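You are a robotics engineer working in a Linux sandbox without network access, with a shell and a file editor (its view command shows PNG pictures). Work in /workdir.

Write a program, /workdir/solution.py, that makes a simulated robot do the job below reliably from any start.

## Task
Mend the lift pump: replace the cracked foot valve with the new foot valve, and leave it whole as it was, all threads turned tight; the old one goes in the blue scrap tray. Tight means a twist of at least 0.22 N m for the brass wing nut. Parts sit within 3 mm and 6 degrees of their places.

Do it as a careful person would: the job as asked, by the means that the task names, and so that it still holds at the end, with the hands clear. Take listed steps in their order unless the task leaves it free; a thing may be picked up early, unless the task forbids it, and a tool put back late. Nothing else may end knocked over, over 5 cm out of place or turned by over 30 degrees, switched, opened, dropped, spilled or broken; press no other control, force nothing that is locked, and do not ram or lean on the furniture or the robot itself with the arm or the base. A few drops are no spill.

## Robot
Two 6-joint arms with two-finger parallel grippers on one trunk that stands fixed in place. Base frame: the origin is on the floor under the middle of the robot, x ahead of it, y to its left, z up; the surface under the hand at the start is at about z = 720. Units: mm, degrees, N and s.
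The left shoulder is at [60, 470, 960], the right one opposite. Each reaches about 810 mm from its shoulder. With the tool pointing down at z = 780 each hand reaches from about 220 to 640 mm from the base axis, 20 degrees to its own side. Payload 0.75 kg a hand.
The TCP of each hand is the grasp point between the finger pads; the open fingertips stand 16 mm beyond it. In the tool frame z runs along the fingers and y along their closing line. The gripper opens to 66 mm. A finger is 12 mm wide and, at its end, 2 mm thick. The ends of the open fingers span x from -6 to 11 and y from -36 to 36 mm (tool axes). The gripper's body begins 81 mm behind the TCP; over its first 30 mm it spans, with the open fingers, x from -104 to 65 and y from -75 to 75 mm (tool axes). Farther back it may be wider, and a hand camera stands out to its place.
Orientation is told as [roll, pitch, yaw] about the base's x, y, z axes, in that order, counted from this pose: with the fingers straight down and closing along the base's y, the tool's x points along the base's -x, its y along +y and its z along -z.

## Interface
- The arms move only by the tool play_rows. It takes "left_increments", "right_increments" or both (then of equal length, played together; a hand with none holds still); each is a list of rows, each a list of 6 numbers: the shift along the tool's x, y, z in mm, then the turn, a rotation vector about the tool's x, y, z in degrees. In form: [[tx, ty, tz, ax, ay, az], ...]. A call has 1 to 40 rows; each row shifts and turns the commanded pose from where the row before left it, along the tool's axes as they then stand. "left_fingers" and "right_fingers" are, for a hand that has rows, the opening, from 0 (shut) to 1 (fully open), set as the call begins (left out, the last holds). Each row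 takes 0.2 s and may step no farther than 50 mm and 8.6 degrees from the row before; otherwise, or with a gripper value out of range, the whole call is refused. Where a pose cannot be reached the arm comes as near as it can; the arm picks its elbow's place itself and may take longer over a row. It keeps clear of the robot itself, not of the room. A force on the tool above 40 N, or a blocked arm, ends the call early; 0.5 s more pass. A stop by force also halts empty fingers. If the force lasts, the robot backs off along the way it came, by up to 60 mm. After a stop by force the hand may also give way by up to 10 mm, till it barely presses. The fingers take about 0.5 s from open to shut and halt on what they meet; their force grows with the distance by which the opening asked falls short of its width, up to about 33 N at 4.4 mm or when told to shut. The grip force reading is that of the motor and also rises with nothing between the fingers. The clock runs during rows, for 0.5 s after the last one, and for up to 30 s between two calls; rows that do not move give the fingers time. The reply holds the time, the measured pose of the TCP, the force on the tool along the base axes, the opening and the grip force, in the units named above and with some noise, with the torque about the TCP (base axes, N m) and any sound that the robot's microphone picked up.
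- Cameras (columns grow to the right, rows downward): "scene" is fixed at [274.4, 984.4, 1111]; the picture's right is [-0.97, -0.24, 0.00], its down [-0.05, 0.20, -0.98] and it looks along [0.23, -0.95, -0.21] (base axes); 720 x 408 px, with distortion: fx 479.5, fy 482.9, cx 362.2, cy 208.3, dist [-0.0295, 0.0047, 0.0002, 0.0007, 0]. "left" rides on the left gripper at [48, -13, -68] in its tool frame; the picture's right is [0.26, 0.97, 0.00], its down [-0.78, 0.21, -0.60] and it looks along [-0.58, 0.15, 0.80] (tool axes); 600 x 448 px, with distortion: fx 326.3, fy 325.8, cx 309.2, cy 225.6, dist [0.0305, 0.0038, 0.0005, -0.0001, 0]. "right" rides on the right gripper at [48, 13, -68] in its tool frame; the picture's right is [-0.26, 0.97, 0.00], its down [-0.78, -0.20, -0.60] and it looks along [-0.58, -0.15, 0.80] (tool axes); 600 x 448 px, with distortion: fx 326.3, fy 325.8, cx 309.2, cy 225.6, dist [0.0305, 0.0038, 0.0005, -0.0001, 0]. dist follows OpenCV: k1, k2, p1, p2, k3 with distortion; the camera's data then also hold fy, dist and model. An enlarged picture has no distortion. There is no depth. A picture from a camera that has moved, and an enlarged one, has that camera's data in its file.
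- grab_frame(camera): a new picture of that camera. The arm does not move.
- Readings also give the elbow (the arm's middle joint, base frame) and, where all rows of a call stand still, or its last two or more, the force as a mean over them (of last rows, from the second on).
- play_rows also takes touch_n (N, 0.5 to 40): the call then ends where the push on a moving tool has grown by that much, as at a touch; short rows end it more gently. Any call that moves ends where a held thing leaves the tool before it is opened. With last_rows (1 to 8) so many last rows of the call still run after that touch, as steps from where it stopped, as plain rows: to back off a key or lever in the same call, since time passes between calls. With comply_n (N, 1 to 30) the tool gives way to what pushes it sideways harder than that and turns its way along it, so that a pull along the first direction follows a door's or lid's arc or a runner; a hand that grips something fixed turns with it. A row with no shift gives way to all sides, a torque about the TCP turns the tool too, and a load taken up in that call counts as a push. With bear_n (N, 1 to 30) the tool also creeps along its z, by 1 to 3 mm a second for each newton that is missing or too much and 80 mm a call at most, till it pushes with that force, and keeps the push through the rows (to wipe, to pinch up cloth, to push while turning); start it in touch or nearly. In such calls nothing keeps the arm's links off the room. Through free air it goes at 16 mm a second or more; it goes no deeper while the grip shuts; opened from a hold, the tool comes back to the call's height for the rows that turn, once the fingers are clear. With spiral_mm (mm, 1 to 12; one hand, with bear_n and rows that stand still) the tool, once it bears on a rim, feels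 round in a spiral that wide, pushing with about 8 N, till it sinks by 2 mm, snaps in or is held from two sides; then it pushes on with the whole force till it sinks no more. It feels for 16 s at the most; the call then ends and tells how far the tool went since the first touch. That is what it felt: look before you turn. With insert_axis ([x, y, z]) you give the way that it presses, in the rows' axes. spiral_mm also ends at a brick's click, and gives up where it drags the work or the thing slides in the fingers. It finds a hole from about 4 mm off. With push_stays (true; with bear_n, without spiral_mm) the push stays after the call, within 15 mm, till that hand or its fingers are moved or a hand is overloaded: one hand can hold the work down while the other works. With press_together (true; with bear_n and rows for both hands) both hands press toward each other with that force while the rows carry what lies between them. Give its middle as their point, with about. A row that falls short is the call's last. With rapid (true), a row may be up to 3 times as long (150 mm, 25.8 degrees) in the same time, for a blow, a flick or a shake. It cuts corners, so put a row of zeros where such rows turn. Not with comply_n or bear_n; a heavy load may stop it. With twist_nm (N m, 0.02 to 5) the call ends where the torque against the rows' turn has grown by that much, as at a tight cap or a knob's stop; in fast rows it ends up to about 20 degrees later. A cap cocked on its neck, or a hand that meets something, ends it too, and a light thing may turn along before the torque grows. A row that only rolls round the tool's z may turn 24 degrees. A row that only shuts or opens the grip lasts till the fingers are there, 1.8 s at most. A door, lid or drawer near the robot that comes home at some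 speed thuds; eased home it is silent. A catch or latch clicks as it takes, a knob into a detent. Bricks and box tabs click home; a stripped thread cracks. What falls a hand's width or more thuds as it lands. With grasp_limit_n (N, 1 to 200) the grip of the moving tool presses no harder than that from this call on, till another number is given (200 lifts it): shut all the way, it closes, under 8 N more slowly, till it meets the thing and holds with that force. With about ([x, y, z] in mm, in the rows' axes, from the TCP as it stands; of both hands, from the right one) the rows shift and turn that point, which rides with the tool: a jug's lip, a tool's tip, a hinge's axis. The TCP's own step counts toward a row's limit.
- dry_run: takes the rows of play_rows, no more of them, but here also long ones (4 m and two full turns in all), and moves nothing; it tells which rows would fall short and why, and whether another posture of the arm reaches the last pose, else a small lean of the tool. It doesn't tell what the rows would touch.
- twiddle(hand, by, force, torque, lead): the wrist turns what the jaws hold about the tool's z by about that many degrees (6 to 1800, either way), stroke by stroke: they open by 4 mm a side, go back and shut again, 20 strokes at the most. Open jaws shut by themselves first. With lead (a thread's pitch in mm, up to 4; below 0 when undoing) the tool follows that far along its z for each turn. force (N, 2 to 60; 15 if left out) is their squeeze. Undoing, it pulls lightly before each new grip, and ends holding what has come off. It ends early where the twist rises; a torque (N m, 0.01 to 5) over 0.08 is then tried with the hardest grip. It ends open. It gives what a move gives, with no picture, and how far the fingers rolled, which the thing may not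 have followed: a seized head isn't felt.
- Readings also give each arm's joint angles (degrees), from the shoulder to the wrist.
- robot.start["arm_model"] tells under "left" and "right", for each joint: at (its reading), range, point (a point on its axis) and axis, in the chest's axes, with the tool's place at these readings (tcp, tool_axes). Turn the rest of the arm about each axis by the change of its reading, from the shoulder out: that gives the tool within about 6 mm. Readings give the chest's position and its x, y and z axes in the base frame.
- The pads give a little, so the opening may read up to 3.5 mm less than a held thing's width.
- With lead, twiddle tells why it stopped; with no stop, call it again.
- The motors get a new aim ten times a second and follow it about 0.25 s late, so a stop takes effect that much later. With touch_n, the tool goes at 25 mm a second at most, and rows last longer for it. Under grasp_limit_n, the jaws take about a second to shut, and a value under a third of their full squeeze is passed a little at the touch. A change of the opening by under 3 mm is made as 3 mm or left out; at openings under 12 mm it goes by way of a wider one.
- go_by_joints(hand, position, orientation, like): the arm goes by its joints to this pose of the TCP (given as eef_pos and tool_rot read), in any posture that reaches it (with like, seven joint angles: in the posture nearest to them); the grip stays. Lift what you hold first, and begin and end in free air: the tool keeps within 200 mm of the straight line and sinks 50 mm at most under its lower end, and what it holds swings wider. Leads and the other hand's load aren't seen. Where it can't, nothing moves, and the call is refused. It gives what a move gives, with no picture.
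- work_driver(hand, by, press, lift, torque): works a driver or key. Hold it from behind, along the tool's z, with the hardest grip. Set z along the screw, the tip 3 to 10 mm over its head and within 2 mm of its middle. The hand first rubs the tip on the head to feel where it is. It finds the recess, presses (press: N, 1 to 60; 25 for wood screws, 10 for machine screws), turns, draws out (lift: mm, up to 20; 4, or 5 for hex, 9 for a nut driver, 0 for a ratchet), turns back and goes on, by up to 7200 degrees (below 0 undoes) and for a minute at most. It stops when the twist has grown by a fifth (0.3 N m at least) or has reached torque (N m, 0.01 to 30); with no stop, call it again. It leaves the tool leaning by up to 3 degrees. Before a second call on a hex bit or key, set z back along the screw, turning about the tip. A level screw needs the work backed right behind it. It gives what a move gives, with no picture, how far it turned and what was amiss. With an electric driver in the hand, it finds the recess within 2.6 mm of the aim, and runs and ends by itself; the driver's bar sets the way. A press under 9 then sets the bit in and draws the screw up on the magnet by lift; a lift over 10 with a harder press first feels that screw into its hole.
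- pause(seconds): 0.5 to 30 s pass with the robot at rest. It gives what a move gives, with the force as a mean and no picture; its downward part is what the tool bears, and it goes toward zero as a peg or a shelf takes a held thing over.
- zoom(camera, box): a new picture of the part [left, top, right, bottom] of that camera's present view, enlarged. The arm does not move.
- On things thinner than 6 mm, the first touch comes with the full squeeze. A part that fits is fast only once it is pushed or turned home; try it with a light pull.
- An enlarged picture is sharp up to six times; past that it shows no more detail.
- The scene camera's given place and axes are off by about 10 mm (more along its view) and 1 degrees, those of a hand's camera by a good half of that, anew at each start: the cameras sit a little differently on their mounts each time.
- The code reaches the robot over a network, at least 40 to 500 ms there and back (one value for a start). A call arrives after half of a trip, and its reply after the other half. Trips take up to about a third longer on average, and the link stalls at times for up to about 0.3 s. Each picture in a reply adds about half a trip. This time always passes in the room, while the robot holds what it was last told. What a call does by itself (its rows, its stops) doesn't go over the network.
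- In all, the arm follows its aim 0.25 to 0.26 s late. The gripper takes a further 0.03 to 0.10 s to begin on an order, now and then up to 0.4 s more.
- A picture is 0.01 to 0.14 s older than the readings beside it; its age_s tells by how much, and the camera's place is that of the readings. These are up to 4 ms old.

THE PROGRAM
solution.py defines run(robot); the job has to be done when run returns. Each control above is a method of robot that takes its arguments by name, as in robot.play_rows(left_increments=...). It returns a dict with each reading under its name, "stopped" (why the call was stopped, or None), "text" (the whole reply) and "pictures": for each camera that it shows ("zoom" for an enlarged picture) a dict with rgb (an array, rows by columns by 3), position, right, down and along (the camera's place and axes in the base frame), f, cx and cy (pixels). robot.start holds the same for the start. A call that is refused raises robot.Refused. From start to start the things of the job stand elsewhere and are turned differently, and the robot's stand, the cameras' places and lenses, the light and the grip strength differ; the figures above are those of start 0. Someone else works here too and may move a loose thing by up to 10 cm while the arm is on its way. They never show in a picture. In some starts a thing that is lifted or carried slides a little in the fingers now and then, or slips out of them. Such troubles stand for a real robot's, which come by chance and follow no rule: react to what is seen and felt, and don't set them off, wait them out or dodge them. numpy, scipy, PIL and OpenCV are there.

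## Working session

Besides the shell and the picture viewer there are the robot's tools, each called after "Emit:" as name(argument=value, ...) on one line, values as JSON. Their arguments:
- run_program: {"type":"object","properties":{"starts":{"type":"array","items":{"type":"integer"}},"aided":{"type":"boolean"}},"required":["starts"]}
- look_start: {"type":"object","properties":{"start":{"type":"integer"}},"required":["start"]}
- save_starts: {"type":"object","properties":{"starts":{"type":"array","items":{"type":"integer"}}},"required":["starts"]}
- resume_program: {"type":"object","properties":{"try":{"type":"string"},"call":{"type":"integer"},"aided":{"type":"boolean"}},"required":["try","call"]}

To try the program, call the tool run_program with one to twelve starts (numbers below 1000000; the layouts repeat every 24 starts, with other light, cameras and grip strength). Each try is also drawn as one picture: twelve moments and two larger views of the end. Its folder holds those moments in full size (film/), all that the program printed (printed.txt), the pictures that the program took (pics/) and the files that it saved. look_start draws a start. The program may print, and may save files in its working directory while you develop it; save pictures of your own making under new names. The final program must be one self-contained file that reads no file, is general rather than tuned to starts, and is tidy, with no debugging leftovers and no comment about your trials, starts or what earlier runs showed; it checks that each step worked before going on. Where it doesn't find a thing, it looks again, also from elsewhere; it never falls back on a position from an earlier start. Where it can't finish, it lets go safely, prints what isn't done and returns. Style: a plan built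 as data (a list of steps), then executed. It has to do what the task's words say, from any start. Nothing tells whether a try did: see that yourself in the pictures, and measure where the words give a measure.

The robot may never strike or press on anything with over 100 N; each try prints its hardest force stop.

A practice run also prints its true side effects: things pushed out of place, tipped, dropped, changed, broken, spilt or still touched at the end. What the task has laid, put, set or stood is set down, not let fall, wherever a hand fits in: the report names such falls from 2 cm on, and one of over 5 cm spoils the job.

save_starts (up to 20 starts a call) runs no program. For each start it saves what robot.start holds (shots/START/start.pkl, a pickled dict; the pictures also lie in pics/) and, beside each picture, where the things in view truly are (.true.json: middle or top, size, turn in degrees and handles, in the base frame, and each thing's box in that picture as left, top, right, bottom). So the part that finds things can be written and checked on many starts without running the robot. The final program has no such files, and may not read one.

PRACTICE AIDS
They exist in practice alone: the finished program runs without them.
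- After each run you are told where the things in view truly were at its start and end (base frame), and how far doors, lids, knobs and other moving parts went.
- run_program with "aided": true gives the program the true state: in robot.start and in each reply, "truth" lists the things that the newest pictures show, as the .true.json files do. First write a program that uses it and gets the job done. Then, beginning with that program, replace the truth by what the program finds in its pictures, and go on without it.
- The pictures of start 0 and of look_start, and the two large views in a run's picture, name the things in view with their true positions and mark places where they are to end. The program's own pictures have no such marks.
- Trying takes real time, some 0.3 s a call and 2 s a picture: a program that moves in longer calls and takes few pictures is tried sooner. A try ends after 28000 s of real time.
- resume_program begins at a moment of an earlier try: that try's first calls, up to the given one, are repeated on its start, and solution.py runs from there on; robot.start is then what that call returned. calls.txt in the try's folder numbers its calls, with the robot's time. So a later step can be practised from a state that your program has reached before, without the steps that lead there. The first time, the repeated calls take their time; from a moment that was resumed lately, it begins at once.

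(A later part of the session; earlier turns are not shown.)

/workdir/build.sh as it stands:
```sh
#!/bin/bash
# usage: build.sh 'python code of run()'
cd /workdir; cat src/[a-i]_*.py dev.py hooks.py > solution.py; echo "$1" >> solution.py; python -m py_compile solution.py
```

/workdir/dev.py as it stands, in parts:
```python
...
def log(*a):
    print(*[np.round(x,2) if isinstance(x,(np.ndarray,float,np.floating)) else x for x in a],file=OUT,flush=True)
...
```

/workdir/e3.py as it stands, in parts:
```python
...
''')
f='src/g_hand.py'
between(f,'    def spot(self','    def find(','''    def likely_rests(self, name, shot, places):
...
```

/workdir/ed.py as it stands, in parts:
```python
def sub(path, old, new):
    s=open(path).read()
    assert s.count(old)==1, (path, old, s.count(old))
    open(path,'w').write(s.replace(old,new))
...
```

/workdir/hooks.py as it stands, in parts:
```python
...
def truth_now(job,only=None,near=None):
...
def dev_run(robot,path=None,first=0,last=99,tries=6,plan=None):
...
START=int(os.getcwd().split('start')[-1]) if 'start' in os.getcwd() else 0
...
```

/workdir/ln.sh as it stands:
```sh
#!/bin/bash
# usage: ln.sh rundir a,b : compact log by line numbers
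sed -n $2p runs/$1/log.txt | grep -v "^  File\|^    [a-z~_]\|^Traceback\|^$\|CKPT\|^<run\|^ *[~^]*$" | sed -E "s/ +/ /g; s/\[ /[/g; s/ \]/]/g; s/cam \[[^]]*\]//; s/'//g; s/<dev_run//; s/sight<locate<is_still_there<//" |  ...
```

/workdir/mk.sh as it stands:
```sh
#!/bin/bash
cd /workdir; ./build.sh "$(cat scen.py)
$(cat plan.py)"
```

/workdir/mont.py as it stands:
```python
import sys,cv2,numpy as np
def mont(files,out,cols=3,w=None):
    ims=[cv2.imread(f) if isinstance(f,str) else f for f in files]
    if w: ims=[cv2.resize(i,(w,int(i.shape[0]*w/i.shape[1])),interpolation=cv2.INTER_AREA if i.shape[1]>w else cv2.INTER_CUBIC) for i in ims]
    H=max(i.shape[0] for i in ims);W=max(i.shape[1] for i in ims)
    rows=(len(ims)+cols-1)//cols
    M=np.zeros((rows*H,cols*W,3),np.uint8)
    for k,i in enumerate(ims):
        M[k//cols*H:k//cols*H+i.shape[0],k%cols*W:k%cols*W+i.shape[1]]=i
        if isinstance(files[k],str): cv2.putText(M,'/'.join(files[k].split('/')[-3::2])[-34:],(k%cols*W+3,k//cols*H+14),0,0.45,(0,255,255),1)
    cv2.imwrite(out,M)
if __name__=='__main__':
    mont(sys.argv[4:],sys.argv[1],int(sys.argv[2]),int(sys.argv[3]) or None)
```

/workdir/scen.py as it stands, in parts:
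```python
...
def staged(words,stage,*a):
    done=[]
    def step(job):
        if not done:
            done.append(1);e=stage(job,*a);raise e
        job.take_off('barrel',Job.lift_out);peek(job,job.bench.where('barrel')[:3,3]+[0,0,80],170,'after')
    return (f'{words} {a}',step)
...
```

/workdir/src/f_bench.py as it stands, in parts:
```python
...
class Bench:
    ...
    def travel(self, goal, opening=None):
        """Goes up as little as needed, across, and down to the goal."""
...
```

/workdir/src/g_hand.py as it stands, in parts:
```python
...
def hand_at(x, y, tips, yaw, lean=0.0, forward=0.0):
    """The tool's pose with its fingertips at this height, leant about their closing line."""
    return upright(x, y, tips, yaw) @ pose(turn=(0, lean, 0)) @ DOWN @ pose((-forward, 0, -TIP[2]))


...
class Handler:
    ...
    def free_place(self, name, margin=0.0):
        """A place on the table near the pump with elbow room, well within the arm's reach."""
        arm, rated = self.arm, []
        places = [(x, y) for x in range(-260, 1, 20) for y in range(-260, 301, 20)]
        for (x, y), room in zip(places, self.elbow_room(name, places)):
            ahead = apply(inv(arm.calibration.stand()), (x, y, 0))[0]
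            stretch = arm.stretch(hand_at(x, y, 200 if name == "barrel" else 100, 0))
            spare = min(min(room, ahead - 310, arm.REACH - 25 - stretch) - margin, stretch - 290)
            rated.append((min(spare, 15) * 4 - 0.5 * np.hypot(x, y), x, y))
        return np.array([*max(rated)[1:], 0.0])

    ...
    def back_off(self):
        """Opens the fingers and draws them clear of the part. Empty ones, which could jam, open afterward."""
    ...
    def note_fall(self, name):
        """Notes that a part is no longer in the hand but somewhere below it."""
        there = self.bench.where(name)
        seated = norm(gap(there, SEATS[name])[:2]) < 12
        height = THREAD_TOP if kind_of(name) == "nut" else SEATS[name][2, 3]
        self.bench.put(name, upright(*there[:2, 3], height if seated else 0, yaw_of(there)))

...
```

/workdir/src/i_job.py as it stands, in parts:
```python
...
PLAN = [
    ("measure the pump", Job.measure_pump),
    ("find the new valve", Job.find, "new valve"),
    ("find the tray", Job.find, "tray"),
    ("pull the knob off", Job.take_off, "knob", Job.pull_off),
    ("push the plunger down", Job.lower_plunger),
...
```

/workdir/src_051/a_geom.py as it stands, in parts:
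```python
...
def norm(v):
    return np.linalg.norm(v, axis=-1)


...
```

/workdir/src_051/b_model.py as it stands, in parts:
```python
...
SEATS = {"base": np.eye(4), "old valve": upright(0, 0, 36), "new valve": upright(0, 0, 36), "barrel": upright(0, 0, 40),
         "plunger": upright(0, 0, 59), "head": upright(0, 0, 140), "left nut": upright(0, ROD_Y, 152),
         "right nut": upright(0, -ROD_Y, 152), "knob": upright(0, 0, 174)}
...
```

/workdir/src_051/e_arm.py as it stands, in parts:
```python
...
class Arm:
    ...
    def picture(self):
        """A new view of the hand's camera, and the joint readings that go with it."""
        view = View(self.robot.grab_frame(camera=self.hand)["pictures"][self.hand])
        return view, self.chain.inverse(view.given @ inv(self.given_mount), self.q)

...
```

View /workdir/runs/051_start105/film.png

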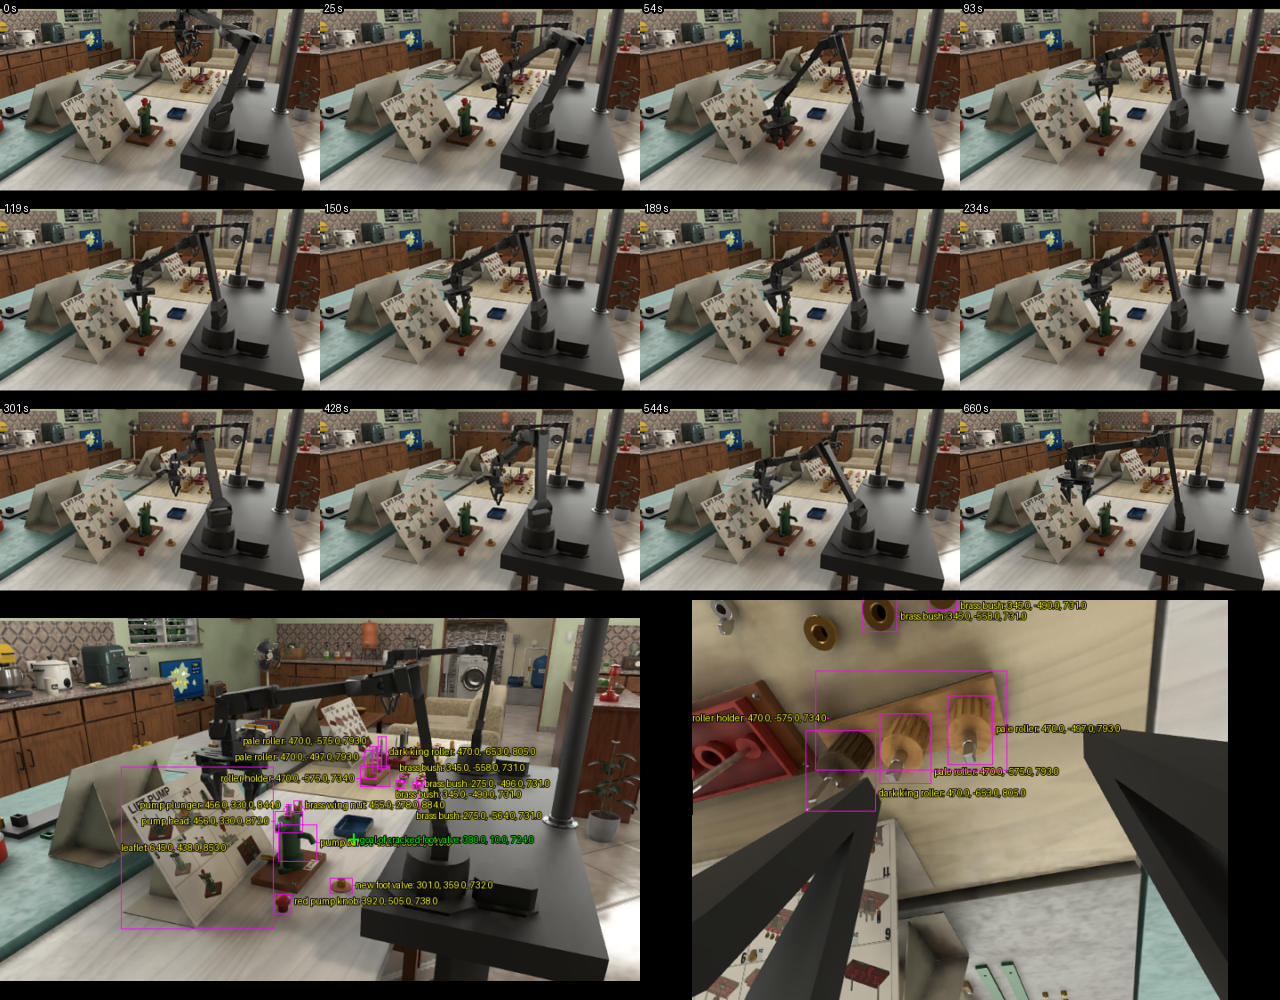

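```bash
cd /workdir && cat runs/051_start105/printed.txt; grep "truth brass" runs/051_start105/log.txt | awk '{$1="";print}' | sort | uniq -c | tail -20; ls runs/051_start105/film
```

```text
trouble 5 a part slipped out of the fingers
trouble 5 the left nut is nowhere to be seen
trouble 5 the left nut is nowhere to be seen
trouble 5 the left nut is nowhere to be seen
failed 5 unscrew the left wing nut
     51  brass wing nut [ 0. -52.] z [152. 177.] yaw 0.0 tilt 0
      2  brass wing nut [ 0. 52.] z [152. 177.] yaw 0.0 tilt 0
      1  brass wing nut [ 0. 52.] z [153. 178.] yaw -144.0 tilt 0
      1  brass wing nut [ 0. 52.] z [153. 178.] yaw 65.0 tilt 0
      1  brass wing nut [ 0. 52.] z [154. 179.] yaw -117.0 tilt 0
      1  brass wing nut [ 0. 52.] z [155. 180.] yaw -118.0 tilt 0
      1  brass wing nut [ 0. 52.] z [155. 180.] yaw 62.0 tilt 0
      1  brass wing nut [ 0. 52.] z [156. 181.] yaw -121.0 tilt 0
      1  brass wing nut [ 0. 52.] z [156. 181.] yaw 61.0 tilt 0
      1  brass wing nut [ 0. 52.] z [157. 182.] yaw 58.0 tilt 0
      1  brass wing nut [ 0. 52.] z [158. 183.] yaw -135.0 tilt 0
      1  brass wing nut [ 0. 52.] z [158. 183.] yaw 65.0 tilt 0
      1  brass wing nut [ 0. 52.] z [159. 184.] yaw -121.0 tilt 0
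      1  brass wing nut [ 1. 52.] z [191. 217.] yaw 64.0 tilt 1
00_0s.png
01_25s.png
02_54s.png
03_93s.png
04_119s.png
05_150s.png
06_189s.png
07_234s.png
08_301s.png
09_428s.png
10_544s.png
11_660s.png
```

```bash
cd /workdir && ls runs/051_start105 | grep -v "^look\|^f0\|^ck_" ; ls runs/051_start105/pics | sed -n 50,100p | tr '\n' ' '; cd runs/051_start105; python ../../mont.py /tmp/m.png 4 400 f0170* f0172* f0174* f0176* f0178* f0182* f0186* f0190* f0192* f0196* z0166*
```

```text
calls.txt
film
film.png
log.txt
pics
printed.txt
solution.py
z0166_trouble.png
z0207_trouble.png
z0248_trouble.png
z0289_trouble.png
106_left.png 120_left.json 120_left.png 128_left.json 128_left.png 140_left.json 140_left.png 150_left.json 150_left.png 158_left.json 158_left.png 173_left.json 173_left.png 187_left.json 187_left.png 195_left.json 195_left.png 198_zoom.json 198_zoom.png 202_left.json 202_left.png 204_left.json 204_left.png 207_left.json 207_left.png 209_left.json 209_left.png 212_left.json 212_left.png 214_left.json 214_left.png 216_left.json 216_left.png 218_left.json 218_left.png 221_left.json 221_left.png 223_left.json 223_left.png 225_left.json 225_left.png 227_left.json 227_left.png 230_left.json 230_left.png 232_left.json 232_left.png 234_left.json 234_left.png 237_left.json 237_left.png 
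```

View /tmp/m.png

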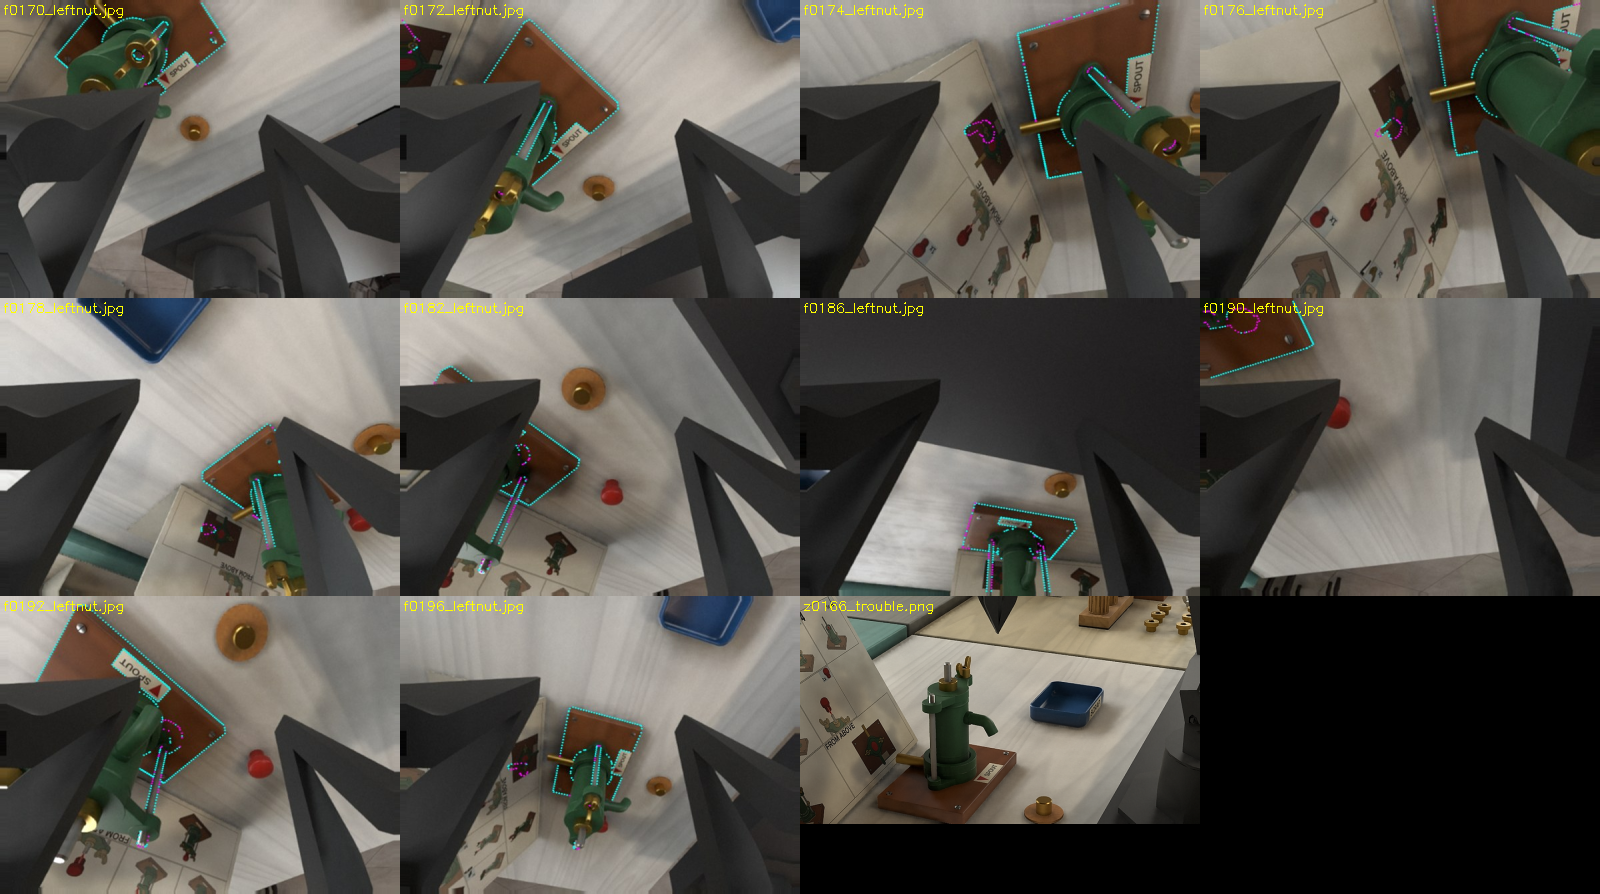

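```bash
cd /workdir && grep CKPT runs/051_start105/log.txt; cat > plan.py <<'E'
def exp(job):
    arm,bench=job.arm,job.bench;job.note_fall('left nut');job.back_off()
    for x,y,yaw in ((-60,-250,-60),(60,-250,0),(60,-250,60),(-150,-250,-100),(-100,200,60),(0,250,-30)):
        try: bench.travel(hand_at(x,y,320,yaw),66)
        except Trouble as e: log(e);continue
        arm.picture();log('at',x,y,yaw);truth_now(job,['wing'])
def run(robot): dev_run(robot,'/workdir/runs/051_start105/ck_fail5_0.pkl',plan=[('exp',exp)],tries=1)
E
./mk.sh
```

```text
CKPT 0 call 0
CKPT 1 call 11
CKPT 2 call 13
CKPT 3 call 17
CKPT 4 call 35
CKPT 5 call 52
CKPT fail5_0 call 165
CKPT fail5_1 call 206
CKPT fail5_2 call 247
CKPT fail5_3 call 288
```

Emit:
resume_program(try="051_start105", call=165, aided=true)

```text
start 105: the program ran to its end; ended at 302 s after 15 calls; force stops 0; side effects: none; picture: runs/053_start105/film.png
truly, at the start (base frame, mm): new foot valve middle [301.0, 359.0, 732.0], turned -111.0 degrees; pump barrel middle [432.0, 330.0, 810.0], turned -90.0 degrees; pump head middle [455.0, 330.0, 872.0], turned -90.0 degrees; brass wing nut middle [455.0, 382.0, 884.0], turned -90.0 degrees; brass wing nut middle [455.0, 278.0, 884.0], turned -90.0 degrees; red pump knob middle [455.0, 330.0, 913.0], turned -90.0 degrees; blue scrap tray top [380.0, 10.0, 724.0], turned -90.0 degrees; pale roller middle [470.0, -497.0, 793.0], turned -90.0 degrees; pale roller middle [470.0, -575.0, 793.0], turned -90.0 degrees; brass bush middle [345.0, -490.0, 731.0], turned -90.0 degrees; brass bush middle [345.0, -558.0, 731.0], turned -90.0 degrees; dark king roller middle [470.0, -653.0, 805.0], turned -90.0 degrees; brass bush middle [275.0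, -496.0, 731.0], turned -90.0 degrees; roller holder middle [470.0, -575.0, 734.0], turned -90.0 degrees; brass bush middle [275.0, -564.0, 731.0], turned -90.0 degrees; brass bush middle [345.0, -626.0, 731.0], turned -90.0 degrees
truly, at the end (base frame, mm): new foot valve middle [301.0, 359.0, 732.0], turned -111.0 degrees; pump barrel middle [432.0, 330.0, 810.0], turned -90.0 degrees; pump plunger middle [456.0, 330.0, 844.0], turned -90.0 degrees; pump head middle [456.0, 330.0, 872.0], turned -90.0 degrees; brass wing nut middle [455.0, 278.0, 884.0], turned -90.0 degrees; red pump knob middle [392.0, 505.0, 738.0], turned -59.0 degrees; blue scrap tray top [380.0, 10.0, 724.0], turned -90.0 degrees; pale roller middle [470.0, -497.0, 793.0], turned -90.0 degrees; pale roller middle [470.0, -575.0, 793.0], turned -90.0 degrees; brass bush middle [345.0, -490.0, 731.0], turned -90.0 degrees; brass bush middle [345.0, -558.0, 731.0], turned -90.0 degrees; dark king roller middle [470.0, -653.0, 805.0], turned -90.0 degrees; brass bush middle [275.0, -496.0, 731.0], turned -90.0 degrees; roller holder middle [470.0, -575.0, 734.0], turned -90.0 degrees; brass bush middle [275.0, -564.0, 731.0], turned -90.0 degrees; leaflet middle [645.0, 438.0, 853.0], turned -87.0 degrees
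done
```

```bash
cd /workdir && W=170 ./ln.sh 053_start105 1,100; cd runs/053_start105; python ../../mont.py /tmp/m.png 3 600 $(ls pics/*left.png | tail -6)
```

```text
===== 0 exp real 0
[166] t=264 bear<relax<back_off<exp tips [-38.06 -92.54 211.58] yaw 128 q6 164 lean 2.5  F [-2 1 -3] Tz -0.03 w 0.0
[167] t=266 move<back_off<exp tips [-37.46 -92.33 248.23] yaw 127 q6 163 lean 1.9  F [-1 1 -5] Tz 0.1 w 0.0
[168] t=267 grip<back_off<exp tips [-37.36 -92.22 249.1] yaw 127 q6 163 lean 1.8  F [0 -1 -5] Tz -0.01 w 48.8
[169] t=276 move<travel<exp tips [-58.9 -251.65 319.89] yaw -60 q6 -8 lean 1.5  F [-2 1 0] Tz 0.12 w 65.8
at -60 -250 -60
 truth brass wing nut [-518. -159.] z [-681. -649.] yaw 75.0 tilt 90
 truth brass wing nut [0. -52.] z [152. 177.] yaw 0.0 tilt 0
[171] t=280 move<travel<exp tips [61.76 -247.36 320.96] yaw -2 q6 43 lean 21.7  F [-7 6 -1] Tz -0.03 w 65.8
at 60 -250 0
 truth brass wing nut [-518. -159.] z [-681. -649.] yaw 75.0 tilt 90
 truth brass wing nut [0. -52.] z [152. 177.] yaw 0.0 tilt 0
[173] t=283 move<travel<exp tips [59.92 -249.47 316.28] yaw 60 q6 103 lean 21.5  F [14 -12 5] Tz -0.05 w 65.8
at 60 -250 60
 truth brass wing nut [-518. -159.] z [-681. -649.] yaw 75.0 tilt 90
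 truth brass wing nut [0. -52.] z [152. 177.] yaw 0.0 tilt 0
[175] t=290 move<travel<exp tips [-151.06 -248.27 321.75] yaw -100 q6 -40 lean 0.9  F [4 -7 1] Tz 0.07 w 65.8
at -150 -250 -100
 truth brass wing nut [-518. -159.] z [-681. -649.] yaw 75.0 tilt 90
 truth brass wing nut [0. -52.] z [152. 177.] yaw 0.0 tilt 0
[177] t=297 move<travel<exp tips [-99.78 198.98 317.49] yaw 60 q6 51 lean 1.3  F [1 -1 3] Tz -0.09 w 65.8
at -100 200 60
 truth brass wing nut [-518. -159.] z [-681. -649.] yaw 75.0 tilt 90
 truth brass wing nut [0. -52.] z [152. 177.] yaw 0.0 tilt 0
[179] t=302 move<travel<exp tips [-1.08 249.86 316.99] yaw -30 q6 -43 lean 0.9  F [-10 -4 -4] Tz 0.08 w 65.8
at 0 250 -30
 truth brass wing nut [-518. -159.] z [-681. -649.] yaw 75.0 tilt 90
 truth brass wing nut [0. -52.] z [152. 177.] yaw 0.0 tilt 0
real 35
```

View /tmp/m.png

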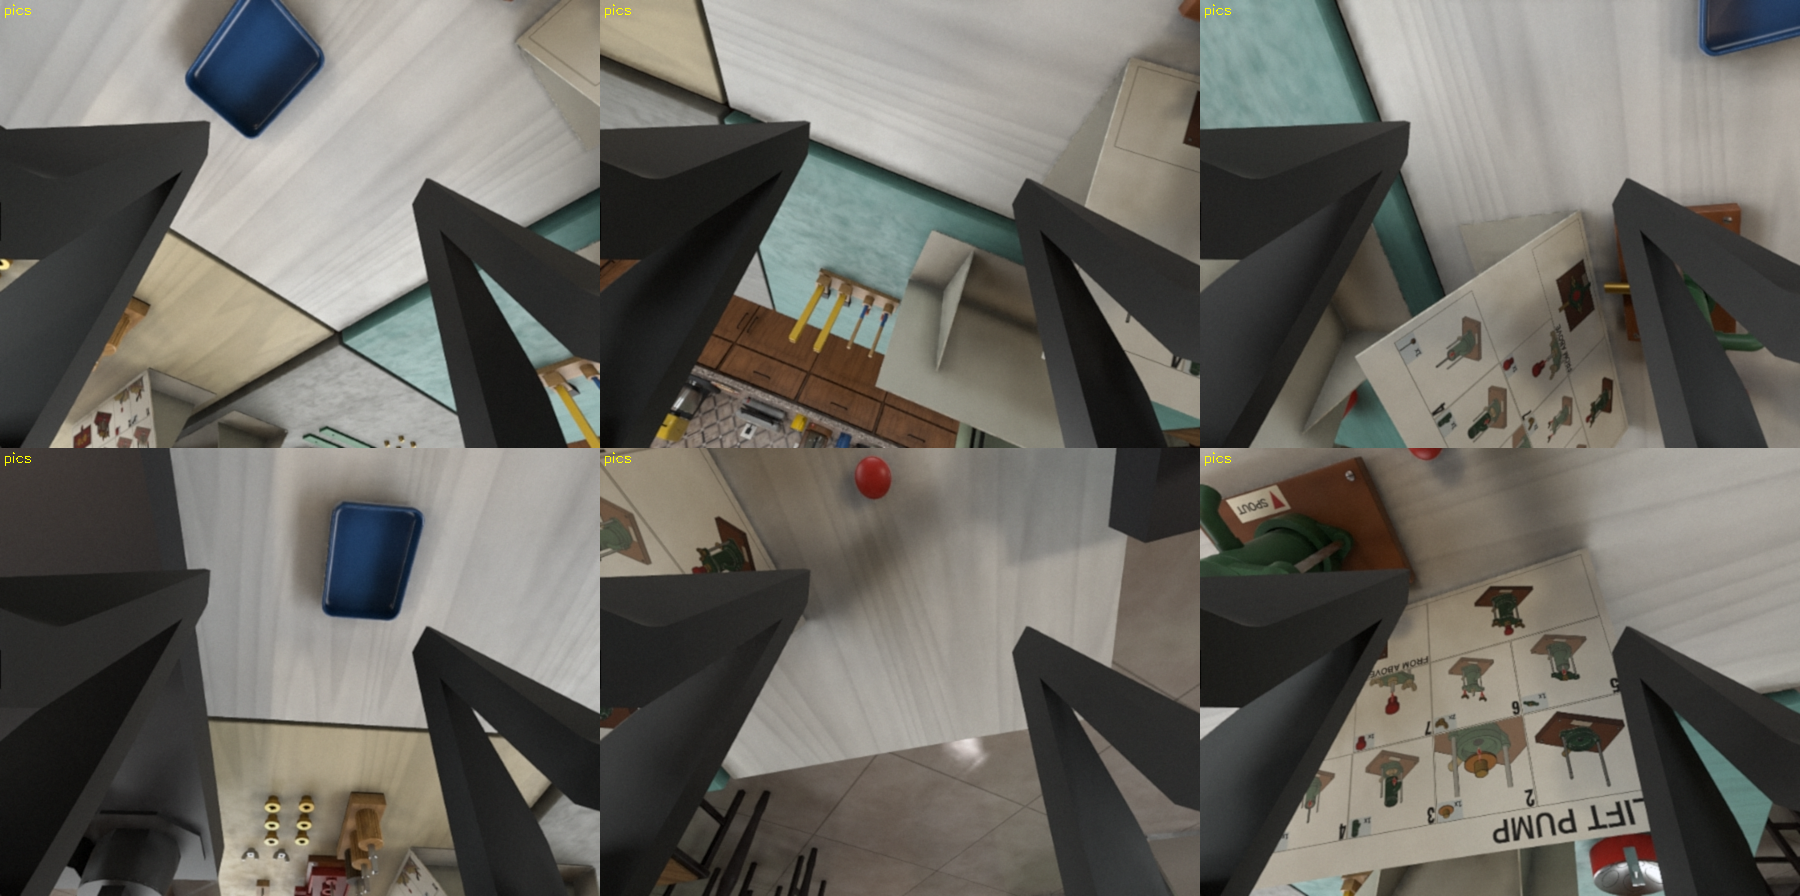

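```bash
cd /workdir && python - <<'E'
from ed import *
sub('src/g_hand.py','''"""A place on the table near the pump with elbow room, well within the arm's reach."""''','''"""A place on the table near a part's seat with elbow room, well within the arm's reach."""''')
sub('src/g_hand.py','''0.5 * np.hypot(x, y), x, y))''','''0.5 * norm(SEATS[name][:2, 3] - (x, y)), x, y))''')
E
cat > plan.py <<'E'
def E(*a): return [staged('exit',s_exit,*a)]
def T(*a): return [PLAN[7],staged('table',s_table,*a)]
def Hd(*a): return [staged('head',s_head,*a)]
S={112:E(-12),113:E(-25),114:E(-60),115:E(-100),116:T(None,0,28),117:T(None,0,50),118:T(None,0,79),119:T(-150,0,50,25,270),
   120:Hd(8),121:Hd(40,-20,100),122:E(-6),319:E(-40)}
def run(robot): dev_run(robot,plan=PLAN[:7]+S[START]+PLAN[8:11],tries=5)
E
./mk.sh
```

```text
(no output)
```

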